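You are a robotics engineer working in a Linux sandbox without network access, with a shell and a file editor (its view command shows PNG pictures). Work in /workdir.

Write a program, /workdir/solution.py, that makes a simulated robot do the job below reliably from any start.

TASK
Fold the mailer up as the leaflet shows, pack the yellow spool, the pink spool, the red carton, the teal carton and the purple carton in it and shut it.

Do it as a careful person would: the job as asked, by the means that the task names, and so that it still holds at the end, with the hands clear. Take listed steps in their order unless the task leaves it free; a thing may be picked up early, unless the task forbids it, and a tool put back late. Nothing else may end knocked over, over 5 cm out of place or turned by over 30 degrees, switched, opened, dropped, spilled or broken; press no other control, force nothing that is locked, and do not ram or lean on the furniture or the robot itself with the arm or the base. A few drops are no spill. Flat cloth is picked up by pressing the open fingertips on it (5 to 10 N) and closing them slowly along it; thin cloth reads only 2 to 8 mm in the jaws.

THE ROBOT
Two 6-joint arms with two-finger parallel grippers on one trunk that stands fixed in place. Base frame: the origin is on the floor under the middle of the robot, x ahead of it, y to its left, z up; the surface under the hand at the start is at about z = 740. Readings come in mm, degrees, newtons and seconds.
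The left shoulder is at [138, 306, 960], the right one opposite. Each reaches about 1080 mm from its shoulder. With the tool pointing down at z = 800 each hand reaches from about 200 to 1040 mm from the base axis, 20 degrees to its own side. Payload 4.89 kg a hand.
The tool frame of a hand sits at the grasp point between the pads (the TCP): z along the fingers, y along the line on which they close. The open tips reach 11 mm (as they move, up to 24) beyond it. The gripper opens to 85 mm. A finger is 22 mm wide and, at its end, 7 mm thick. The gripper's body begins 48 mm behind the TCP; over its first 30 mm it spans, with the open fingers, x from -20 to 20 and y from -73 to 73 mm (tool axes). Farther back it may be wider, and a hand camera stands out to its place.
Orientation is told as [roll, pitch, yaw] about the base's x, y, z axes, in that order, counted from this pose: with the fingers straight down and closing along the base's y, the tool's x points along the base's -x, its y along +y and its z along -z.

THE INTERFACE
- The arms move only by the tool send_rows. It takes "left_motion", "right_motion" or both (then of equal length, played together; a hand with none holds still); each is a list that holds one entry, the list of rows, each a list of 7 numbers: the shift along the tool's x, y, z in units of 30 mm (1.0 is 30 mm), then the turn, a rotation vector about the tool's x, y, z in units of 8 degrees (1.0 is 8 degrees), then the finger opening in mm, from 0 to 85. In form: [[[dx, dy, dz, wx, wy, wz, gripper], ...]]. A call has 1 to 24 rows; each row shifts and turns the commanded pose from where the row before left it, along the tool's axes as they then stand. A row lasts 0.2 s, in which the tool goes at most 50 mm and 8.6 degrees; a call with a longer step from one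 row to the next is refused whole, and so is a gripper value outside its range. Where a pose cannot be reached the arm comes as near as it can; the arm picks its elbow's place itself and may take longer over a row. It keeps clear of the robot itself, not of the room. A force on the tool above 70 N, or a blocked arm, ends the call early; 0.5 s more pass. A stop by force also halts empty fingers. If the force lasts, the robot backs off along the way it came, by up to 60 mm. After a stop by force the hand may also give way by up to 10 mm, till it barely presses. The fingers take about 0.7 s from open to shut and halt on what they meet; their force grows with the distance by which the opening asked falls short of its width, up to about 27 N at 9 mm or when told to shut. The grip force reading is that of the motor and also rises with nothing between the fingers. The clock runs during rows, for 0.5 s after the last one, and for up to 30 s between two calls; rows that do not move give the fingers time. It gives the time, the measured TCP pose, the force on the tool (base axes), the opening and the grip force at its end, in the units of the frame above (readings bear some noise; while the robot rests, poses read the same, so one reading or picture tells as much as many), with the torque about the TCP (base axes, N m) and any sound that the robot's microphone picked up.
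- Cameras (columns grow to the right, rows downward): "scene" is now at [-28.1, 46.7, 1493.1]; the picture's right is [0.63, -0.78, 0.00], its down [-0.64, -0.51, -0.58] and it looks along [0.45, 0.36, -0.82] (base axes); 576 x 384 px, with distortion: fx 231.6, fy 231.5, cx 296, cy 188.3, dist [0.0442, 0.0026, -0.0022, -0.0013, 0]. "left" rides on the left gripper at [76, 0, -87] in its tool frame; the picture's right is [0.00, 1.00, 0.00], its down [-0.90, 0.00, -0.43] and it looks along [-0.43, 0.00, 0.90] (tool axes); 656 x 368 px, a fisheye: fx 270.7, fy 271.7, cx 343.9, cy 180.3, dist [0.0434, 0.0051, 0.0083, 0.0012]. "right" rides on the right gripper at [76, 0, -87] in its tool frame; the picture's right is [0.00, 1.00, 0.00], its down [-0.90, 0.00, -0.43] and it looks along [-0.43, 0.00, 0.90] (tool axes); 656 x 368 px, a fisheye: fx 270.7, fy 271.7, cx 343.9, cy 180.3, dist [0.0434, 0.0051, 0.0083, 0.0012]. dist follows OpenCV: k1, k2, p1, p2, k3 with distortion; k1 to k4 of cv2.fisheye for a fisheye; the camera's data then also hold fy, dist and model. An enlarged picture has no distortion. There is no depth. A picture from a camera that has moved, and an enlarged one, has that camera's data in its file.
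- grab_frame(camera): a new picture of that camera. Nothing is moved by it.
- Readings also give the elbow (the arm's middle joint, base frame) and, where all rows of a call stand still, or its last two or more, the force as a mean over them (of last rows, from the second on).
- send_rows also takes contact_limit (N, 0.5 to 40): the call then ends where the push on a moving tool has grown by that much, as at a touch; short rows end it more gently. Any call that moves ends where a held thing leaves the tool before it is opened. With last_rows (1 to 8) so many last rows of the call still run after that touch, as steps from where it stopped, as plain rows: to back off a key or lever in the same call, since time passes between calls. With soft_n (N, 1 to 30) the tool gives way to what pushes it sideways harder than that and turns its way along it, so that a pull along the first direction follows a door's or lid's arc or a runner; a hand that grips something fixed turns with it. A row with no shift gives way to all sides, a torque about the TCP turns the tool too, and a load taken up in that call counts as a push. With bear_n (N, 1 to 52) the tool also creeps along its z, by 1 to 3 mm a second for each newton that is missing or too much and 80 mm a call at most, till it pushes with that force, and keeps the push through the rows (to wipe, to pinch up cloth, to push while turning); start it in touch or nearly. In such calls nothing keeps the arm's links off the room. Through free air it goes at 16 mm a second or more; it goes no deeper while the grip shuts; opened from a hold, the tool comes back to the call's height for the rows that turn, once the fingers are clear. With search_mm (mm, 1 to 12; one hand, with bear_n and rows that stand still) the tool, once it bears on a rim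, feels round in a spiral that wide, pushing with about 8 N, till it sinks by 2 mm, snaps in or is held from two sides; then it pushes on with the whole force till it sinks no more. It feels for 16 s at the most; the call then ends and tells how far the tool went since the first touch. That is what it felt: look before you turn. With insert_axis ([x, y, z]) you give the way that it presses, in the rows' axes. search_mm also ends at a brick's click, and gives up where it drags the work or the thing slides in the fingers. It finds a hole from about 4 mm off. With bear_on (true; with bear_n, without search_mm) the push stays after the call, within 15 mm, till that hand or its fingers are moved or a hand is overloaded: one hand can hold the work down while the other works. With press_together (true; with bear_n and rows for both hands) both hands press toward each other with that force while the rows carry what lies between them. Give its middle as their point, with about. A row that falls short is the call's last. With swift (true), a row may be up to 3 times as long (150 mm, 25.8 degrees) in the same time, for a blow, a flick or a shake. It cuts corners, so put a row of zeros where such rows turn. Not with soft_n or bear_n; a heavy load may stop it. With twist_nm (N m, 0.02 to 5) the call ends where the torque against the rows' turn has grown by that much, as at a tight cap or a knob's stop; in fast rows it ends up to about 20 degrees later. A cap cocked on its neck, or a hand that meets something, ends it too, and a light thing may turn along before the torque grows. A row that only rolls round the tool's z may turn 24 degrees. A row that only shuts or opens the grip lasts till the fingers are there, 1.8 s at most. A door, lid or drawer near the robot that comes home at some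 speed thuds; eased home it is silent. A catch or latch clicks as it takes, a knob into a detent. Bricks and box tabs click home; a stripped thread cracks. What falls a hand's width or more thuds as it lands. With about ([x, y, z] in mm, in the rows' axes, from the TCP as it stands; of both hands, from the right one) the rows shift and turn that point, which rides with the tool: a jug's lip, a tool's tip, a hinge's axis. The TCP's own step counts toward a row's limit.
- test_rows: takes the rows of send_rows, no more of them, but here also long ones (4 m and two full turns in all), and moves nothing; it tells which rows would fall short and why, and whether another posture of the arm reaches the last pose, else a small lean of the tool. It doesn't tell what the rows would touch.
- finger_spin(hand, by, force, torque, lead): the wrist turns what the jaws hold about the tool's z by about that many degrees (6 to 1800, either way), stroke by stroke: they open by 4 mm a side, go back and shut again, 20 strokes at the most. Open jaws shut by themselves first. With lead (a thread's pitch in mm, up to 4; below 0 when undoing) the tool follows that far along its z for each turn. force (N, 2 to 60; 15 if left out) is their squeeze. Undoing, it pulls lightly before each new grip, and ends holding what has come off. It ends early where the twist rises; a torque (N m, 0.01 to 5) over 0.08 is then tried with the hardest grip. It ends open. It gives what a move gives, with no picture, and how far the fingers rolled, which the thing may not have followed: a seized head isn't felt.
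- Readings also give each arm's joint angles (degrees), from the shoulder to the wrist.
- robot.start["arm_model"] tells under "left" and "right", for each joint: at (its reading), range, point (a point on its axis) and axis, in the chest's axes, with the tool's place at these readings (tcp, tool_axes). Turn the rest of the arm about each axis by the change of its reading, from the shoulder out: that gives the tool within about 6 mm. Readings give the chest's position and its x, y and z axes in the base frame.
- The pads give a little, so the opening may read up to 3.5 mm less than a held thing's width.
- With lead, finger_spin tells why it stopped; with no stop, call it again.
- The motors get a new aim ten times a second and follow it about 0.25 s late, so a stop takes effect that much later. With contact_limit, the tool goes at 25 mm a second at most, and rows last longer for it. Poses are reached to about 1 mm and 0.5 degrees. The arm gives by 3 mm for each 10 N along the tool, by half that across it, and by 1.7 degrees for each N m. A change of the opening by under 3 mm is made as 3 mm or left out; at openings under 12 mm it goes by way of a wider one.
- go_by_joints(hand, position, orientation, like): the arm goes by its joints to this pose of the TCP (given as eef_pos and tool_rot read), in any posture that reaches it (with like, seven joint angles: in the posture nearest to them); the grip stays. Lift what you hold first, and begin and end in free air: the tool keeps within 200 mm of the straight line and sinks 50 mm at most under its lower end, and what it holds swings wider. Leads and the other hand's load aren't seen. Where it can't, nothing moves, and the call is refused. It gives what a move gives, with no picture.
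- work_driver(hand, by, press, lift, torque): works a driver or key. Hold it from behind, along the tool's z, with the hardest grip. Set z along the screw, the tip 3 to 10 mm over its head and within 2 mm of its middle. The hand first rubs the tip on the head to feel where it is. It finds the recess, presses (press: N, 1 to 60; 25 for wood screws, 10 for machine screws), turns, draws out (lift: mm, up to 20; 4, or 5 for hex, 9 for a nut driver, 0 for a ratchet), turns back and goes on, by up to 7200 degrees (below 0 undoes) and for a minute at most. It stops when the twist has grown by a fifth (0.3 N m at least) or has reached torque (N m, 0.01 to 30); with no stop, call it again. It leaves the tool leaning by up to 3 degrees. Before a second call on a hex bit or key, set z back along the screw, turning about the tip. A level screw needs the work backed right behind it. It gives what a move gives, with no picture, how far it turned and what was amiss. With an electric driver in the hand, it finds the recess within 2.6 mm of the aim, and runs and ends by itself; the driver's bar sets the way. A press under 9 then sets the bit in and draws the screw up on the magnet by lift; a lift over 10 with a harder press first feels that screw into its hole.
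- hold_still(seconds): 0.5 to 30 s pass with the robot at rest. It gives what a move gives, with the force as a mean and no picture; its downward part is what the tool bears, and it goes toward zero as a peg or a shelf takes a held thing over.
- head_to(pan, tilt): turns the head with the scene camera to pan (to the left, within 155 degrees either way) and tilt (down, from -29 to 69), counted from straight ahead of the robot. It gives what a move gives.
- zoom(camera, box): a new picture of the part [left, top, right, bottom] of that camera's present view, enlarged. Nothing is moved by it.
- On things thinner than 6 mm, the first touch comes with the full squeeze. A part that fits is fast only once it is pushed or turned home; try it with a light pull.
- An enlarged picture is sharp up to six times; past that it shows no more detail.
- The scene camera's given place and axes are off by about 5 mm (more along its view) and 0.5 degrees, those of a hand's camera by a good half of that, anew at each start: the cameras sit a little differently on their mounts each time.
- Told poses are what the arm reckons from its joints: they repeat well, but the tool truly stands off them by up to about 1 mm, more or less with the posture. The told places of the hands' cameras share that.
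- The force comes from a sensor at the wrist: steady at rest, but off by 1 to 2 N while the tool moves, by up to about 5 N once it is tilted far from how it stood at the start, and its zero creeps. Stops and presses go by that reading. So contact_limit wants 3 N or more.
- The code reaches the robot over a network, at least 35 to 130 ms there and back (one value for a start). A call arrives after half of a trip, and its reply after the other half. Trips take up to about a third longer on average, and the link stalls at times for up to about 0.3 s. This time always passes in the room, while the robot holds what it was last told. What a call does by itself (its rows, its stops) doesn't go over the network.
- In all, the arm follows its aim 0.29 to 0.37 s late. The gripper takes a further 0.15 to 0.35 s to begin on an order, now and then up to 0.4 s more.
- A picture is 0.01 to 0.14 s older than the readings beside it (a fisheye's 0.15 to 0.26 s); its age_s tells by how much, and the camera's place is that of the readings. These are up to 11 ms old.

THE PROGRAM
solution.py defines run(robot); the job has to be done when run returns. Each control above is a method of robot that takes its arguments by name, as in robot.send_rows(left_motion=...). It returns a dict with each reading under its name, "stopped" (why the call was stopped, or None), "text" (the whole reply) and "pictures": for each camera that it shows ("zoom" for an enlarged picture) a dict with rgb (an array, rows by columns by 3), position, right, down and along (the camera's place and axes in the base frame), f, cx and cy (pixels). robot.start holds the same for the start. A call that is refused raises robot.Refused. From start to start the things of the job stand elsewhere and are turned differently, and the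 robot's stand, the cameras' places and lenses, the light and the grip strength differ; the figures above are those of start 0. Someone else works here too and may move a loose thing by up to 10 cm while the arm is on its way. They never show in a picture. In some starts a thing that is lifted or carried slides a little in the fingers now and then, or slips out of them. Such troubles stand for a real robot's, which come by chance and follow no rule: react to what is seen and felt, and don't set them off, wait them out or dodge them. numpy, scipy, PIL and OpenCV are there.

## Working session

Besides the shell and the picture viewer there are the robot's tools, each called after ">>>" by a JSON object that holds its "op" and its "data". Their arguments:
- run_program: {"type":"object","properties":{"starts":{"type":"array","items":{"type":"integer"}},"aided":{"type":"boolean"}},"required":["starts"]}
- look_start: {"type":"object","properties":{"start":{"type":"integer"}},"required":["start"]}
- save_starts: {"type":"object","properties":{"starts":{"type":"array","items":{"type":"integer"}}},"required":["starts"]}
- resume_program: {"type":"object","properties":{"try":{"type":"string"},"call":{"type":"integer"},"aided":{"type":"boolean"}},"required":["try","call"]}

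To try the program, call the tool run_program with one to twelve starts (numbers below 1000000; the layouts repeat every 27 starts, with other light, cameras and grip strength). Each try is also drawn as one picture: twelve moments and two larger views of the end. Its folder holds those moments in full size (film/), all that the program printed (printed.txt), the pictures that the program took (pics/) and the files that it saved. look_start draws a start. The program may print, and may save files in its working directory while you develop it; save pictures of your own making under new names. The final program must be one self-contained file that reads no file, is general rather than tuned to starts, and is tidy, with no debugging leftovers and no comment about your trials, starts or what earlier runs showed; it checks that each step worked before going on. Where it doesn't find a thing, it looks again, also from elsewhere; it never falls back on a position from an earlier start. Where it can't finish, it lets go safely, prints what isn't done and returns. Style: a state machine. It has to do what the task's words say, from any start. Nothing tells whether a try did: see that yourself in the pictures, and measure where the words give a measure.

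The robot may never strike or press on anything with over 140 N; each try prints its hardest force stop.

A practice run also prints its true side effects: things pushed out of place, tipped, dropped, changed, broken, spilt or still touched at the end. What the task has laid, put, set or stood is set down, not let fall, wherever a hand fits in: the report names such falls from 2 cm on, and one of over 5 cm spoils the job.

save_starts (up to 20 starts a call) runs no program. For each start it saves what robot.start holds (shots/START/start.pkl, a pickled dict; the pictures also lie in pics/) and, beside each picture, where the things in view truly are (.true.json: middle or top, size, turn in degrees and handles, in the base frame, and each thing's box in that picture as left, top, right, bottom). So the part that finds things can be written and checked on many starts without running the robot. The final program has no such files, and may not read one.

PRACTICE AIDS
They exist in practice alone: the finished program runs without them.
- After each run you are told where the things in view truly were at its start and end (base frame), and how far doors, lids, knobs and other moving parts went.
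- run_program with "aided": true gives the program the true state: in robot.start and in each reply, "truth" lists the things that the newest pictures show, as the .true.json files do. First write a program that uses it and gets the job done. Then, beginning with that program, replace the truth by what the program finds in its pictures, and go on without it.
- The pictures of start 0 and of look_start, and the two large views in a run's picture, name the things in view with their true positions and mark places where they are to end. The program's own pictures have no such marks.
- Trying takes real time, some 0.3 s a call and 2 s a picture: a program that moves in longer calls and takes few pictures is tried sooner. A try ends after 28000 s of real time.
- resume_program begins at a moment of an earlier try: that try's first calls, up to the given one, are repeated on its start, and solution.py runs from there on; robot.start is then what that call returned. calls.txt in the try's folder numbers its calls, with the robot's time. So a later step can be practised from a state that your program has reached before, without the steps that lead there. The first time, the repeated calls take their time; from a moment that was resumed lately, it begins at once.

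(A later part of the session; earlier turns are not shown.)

View /tmp/mA.png

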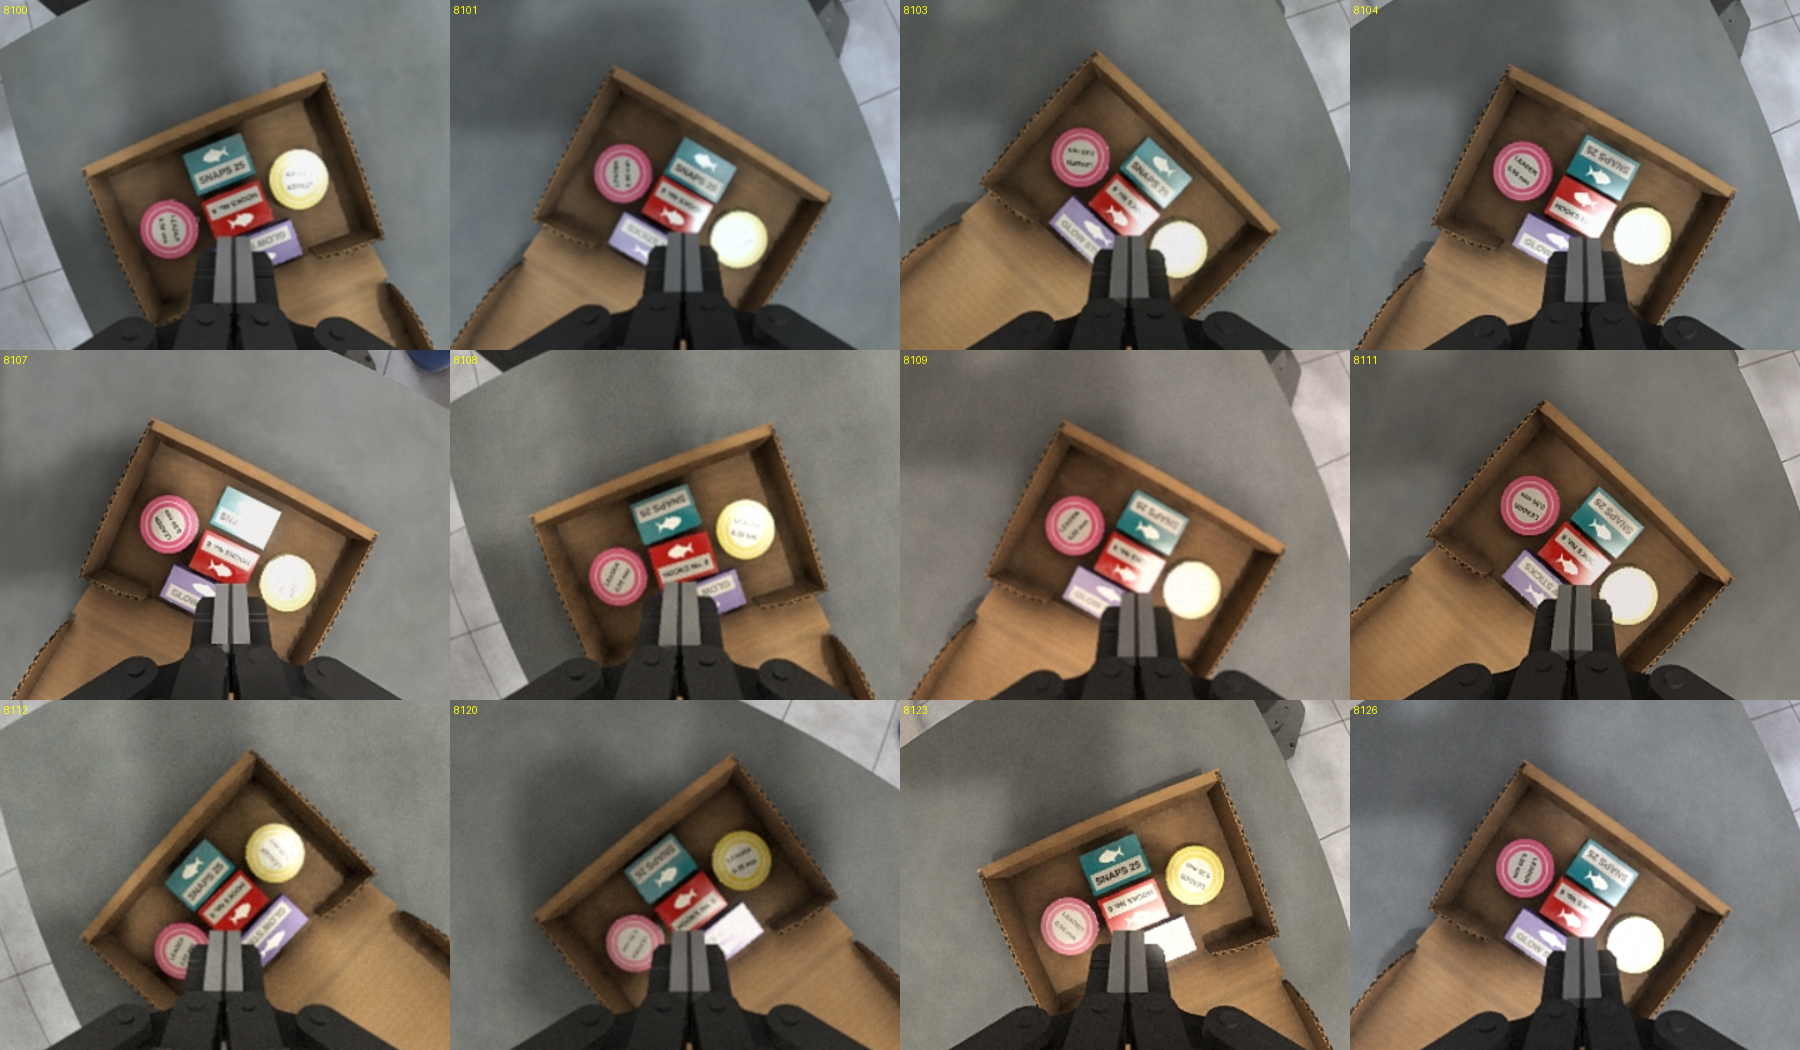

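View /tmp/mB.png

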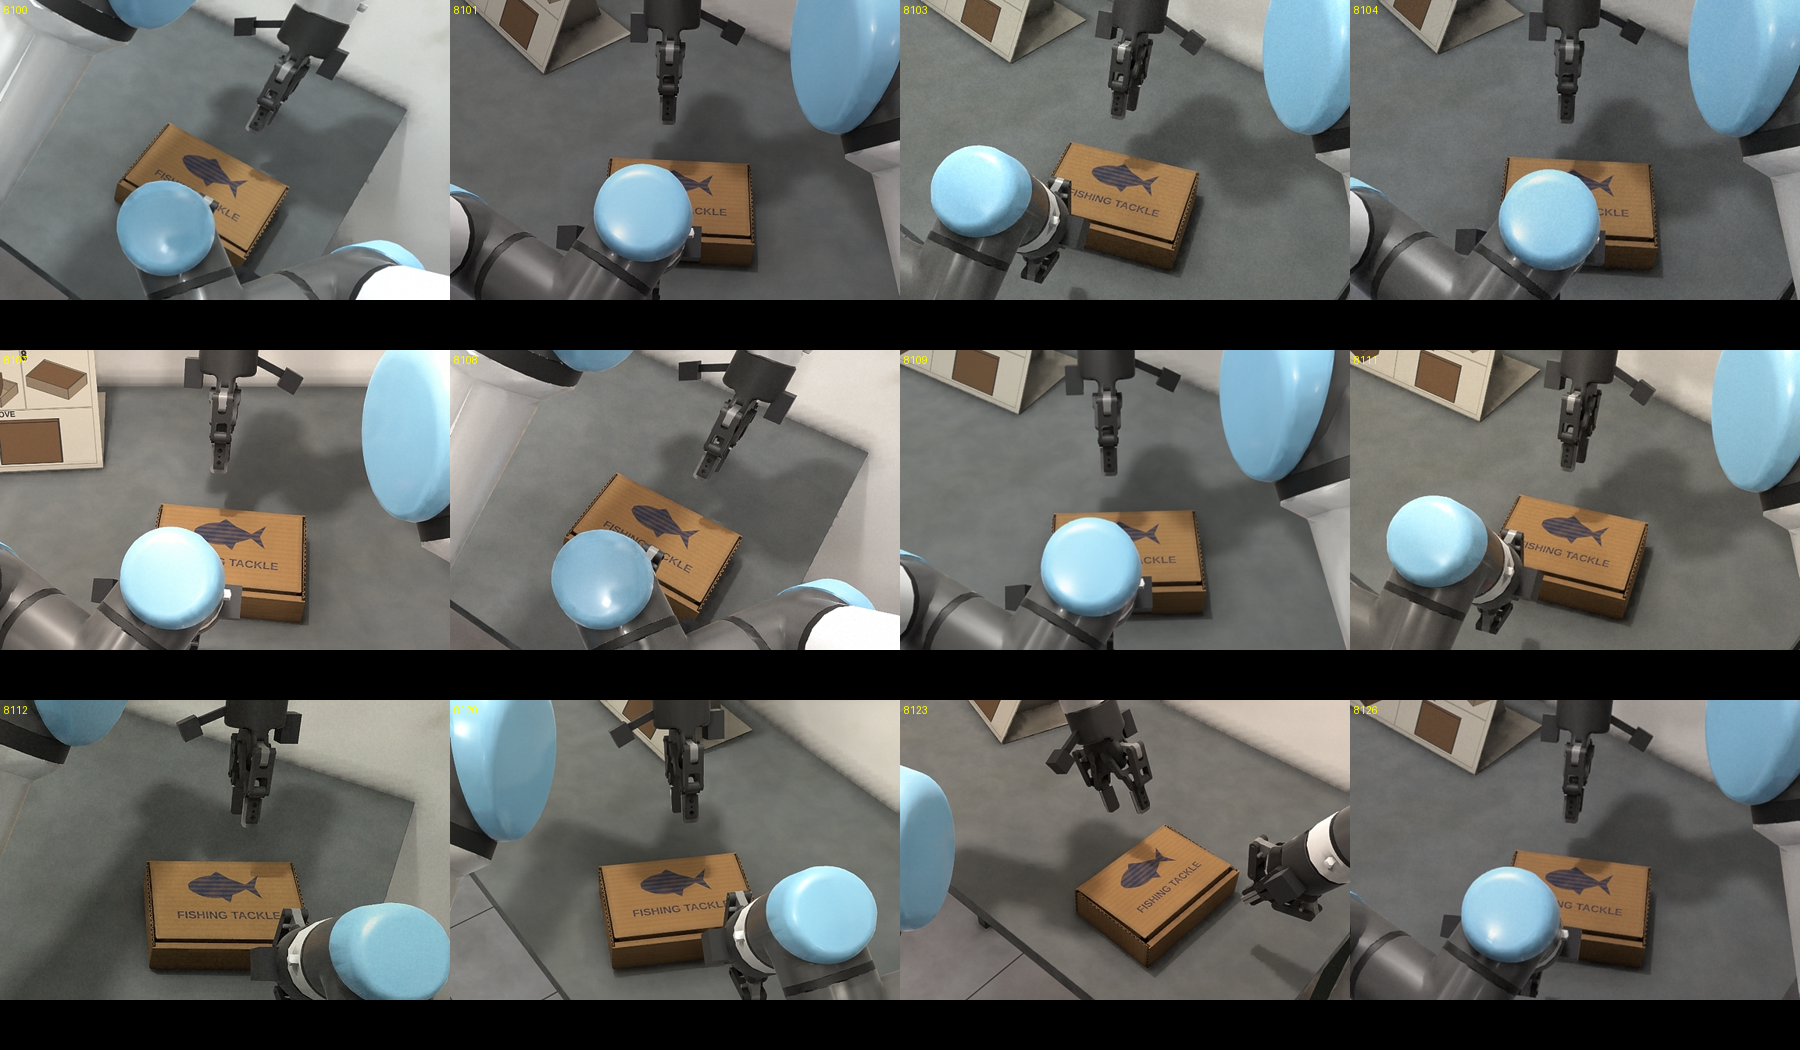

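View /tmp/m.png

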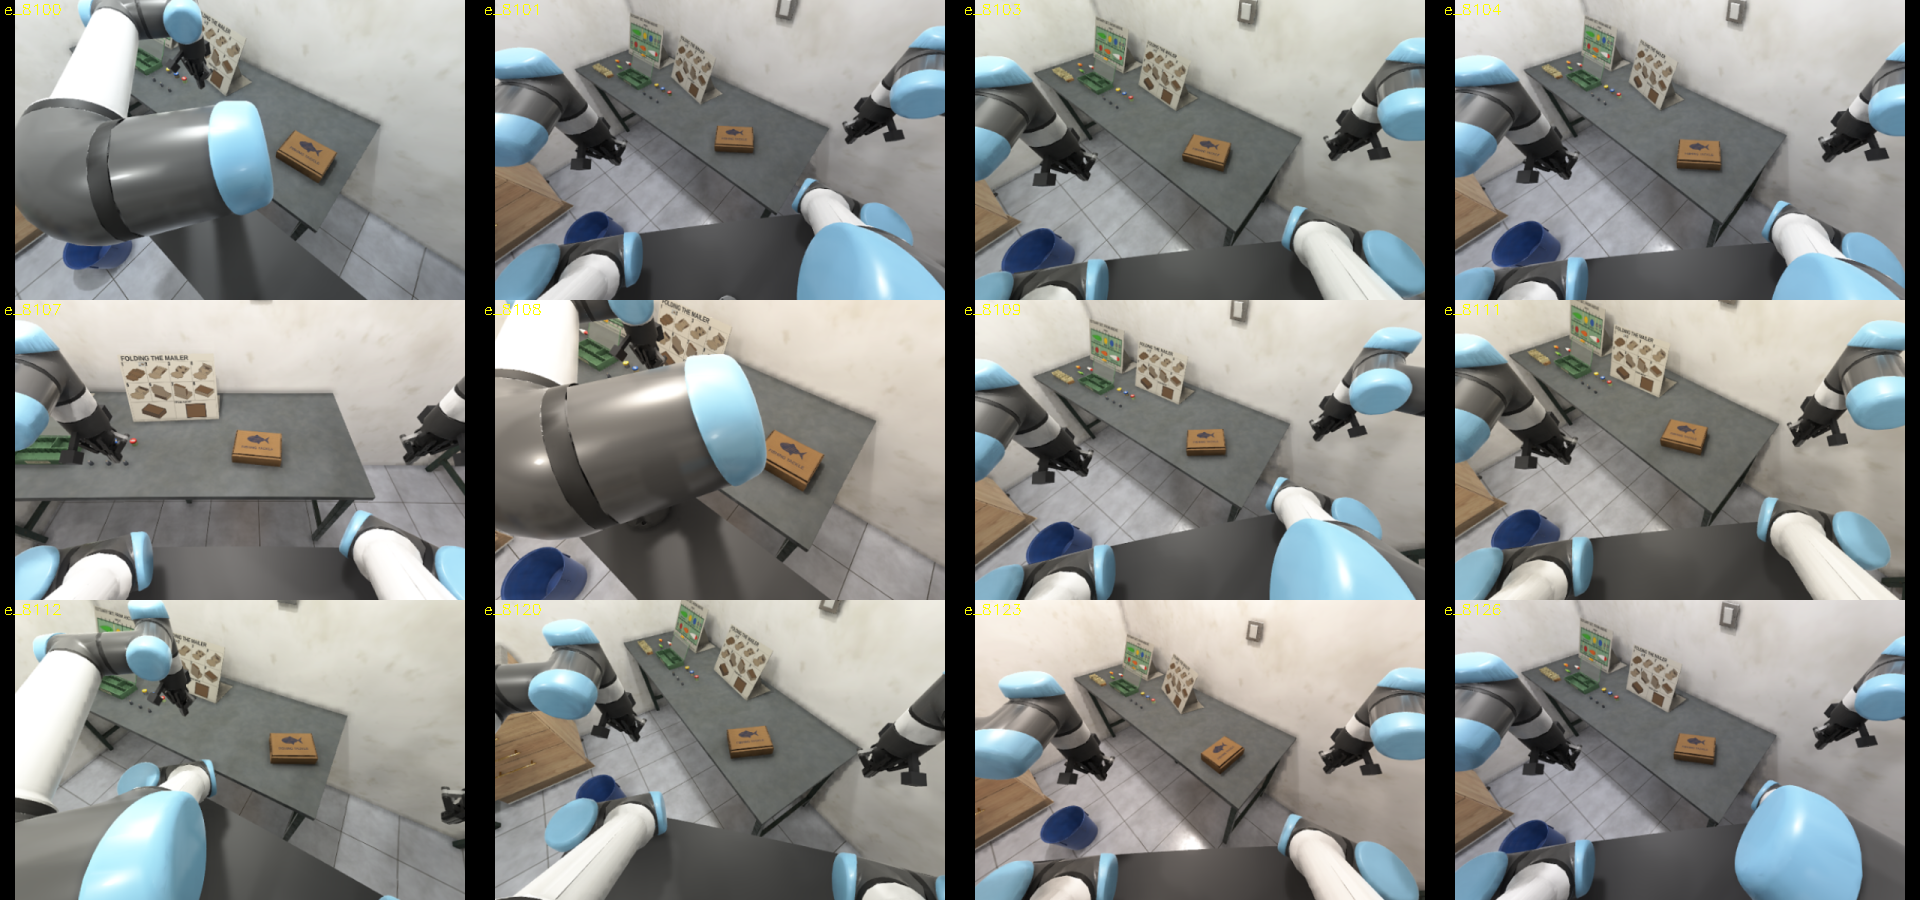

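```bash
cd /workdir && cmp solution.py runs/079_start8126/solution.py && cmp solution.py runs/078_start6009/solution.py && echo same; grep -n "print(" solution.py; grep -niE "truth|open\(|pickle|imwrite|\.save|start [0-9]|run [0-9]|trial|debug|todo" solution.py; grep -n "#" solution.py | cut -c1-150
```

```text
same
695:def footprint(name, pose):
854:    return [name for name, pose in items.items() if item_room(route, footprint(name, pose)).min() < 8]
1553:                print(f"Trouble trying to {state.value}: {trouble}.")
1558:                    print("Not done: " + ", ".join(left.value for left in self.remaining()) + ".")
1753:        self.rig.room.learn(views, outlines(self.pose, self.angles) + [footprint(*item) for item in self.items.items()])
34:# ---------------------------------------------------------------- geometry
101:# ---------------------------------------------------------------- the mailer
186:# ---------------------------------------------------------------- the arms
266:# ---------------------------------------------------------------- pictures
357:# ---------------------------------------------------------------- fitting the mailer to pictures
480:# ---------------------------------------------------------------- finding things
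487:ITEMS = {  # length, width, range of hue
737:# ---------------------------------------------------------------- choosing where to work
743:POSTURES = {  # the left hand's and the right hand's fingertips at the outermost moments of each part of the job
928:# ---------------------------------------------------------------- moving the hands
1227:# ---------------------------------------------------------------- working the card with the fingers
1230:BACK_PROFILE = [0, 7, 10, 38, 45, 90], [PAD, PAD, 12, 12, 30, 60]  # the shut fingers' half width over their tip
1490:# ---------------------------------------------------------------- the job
1492:SLOTS = {  # in the order of packing: the place in the box, the way the jaws close and the width between them
1563:    # ---- what is known
1613:    # ---- getting about
1667:    # ---- looking
1771:    # ---- handling the things
2057:    # ---- the states
```

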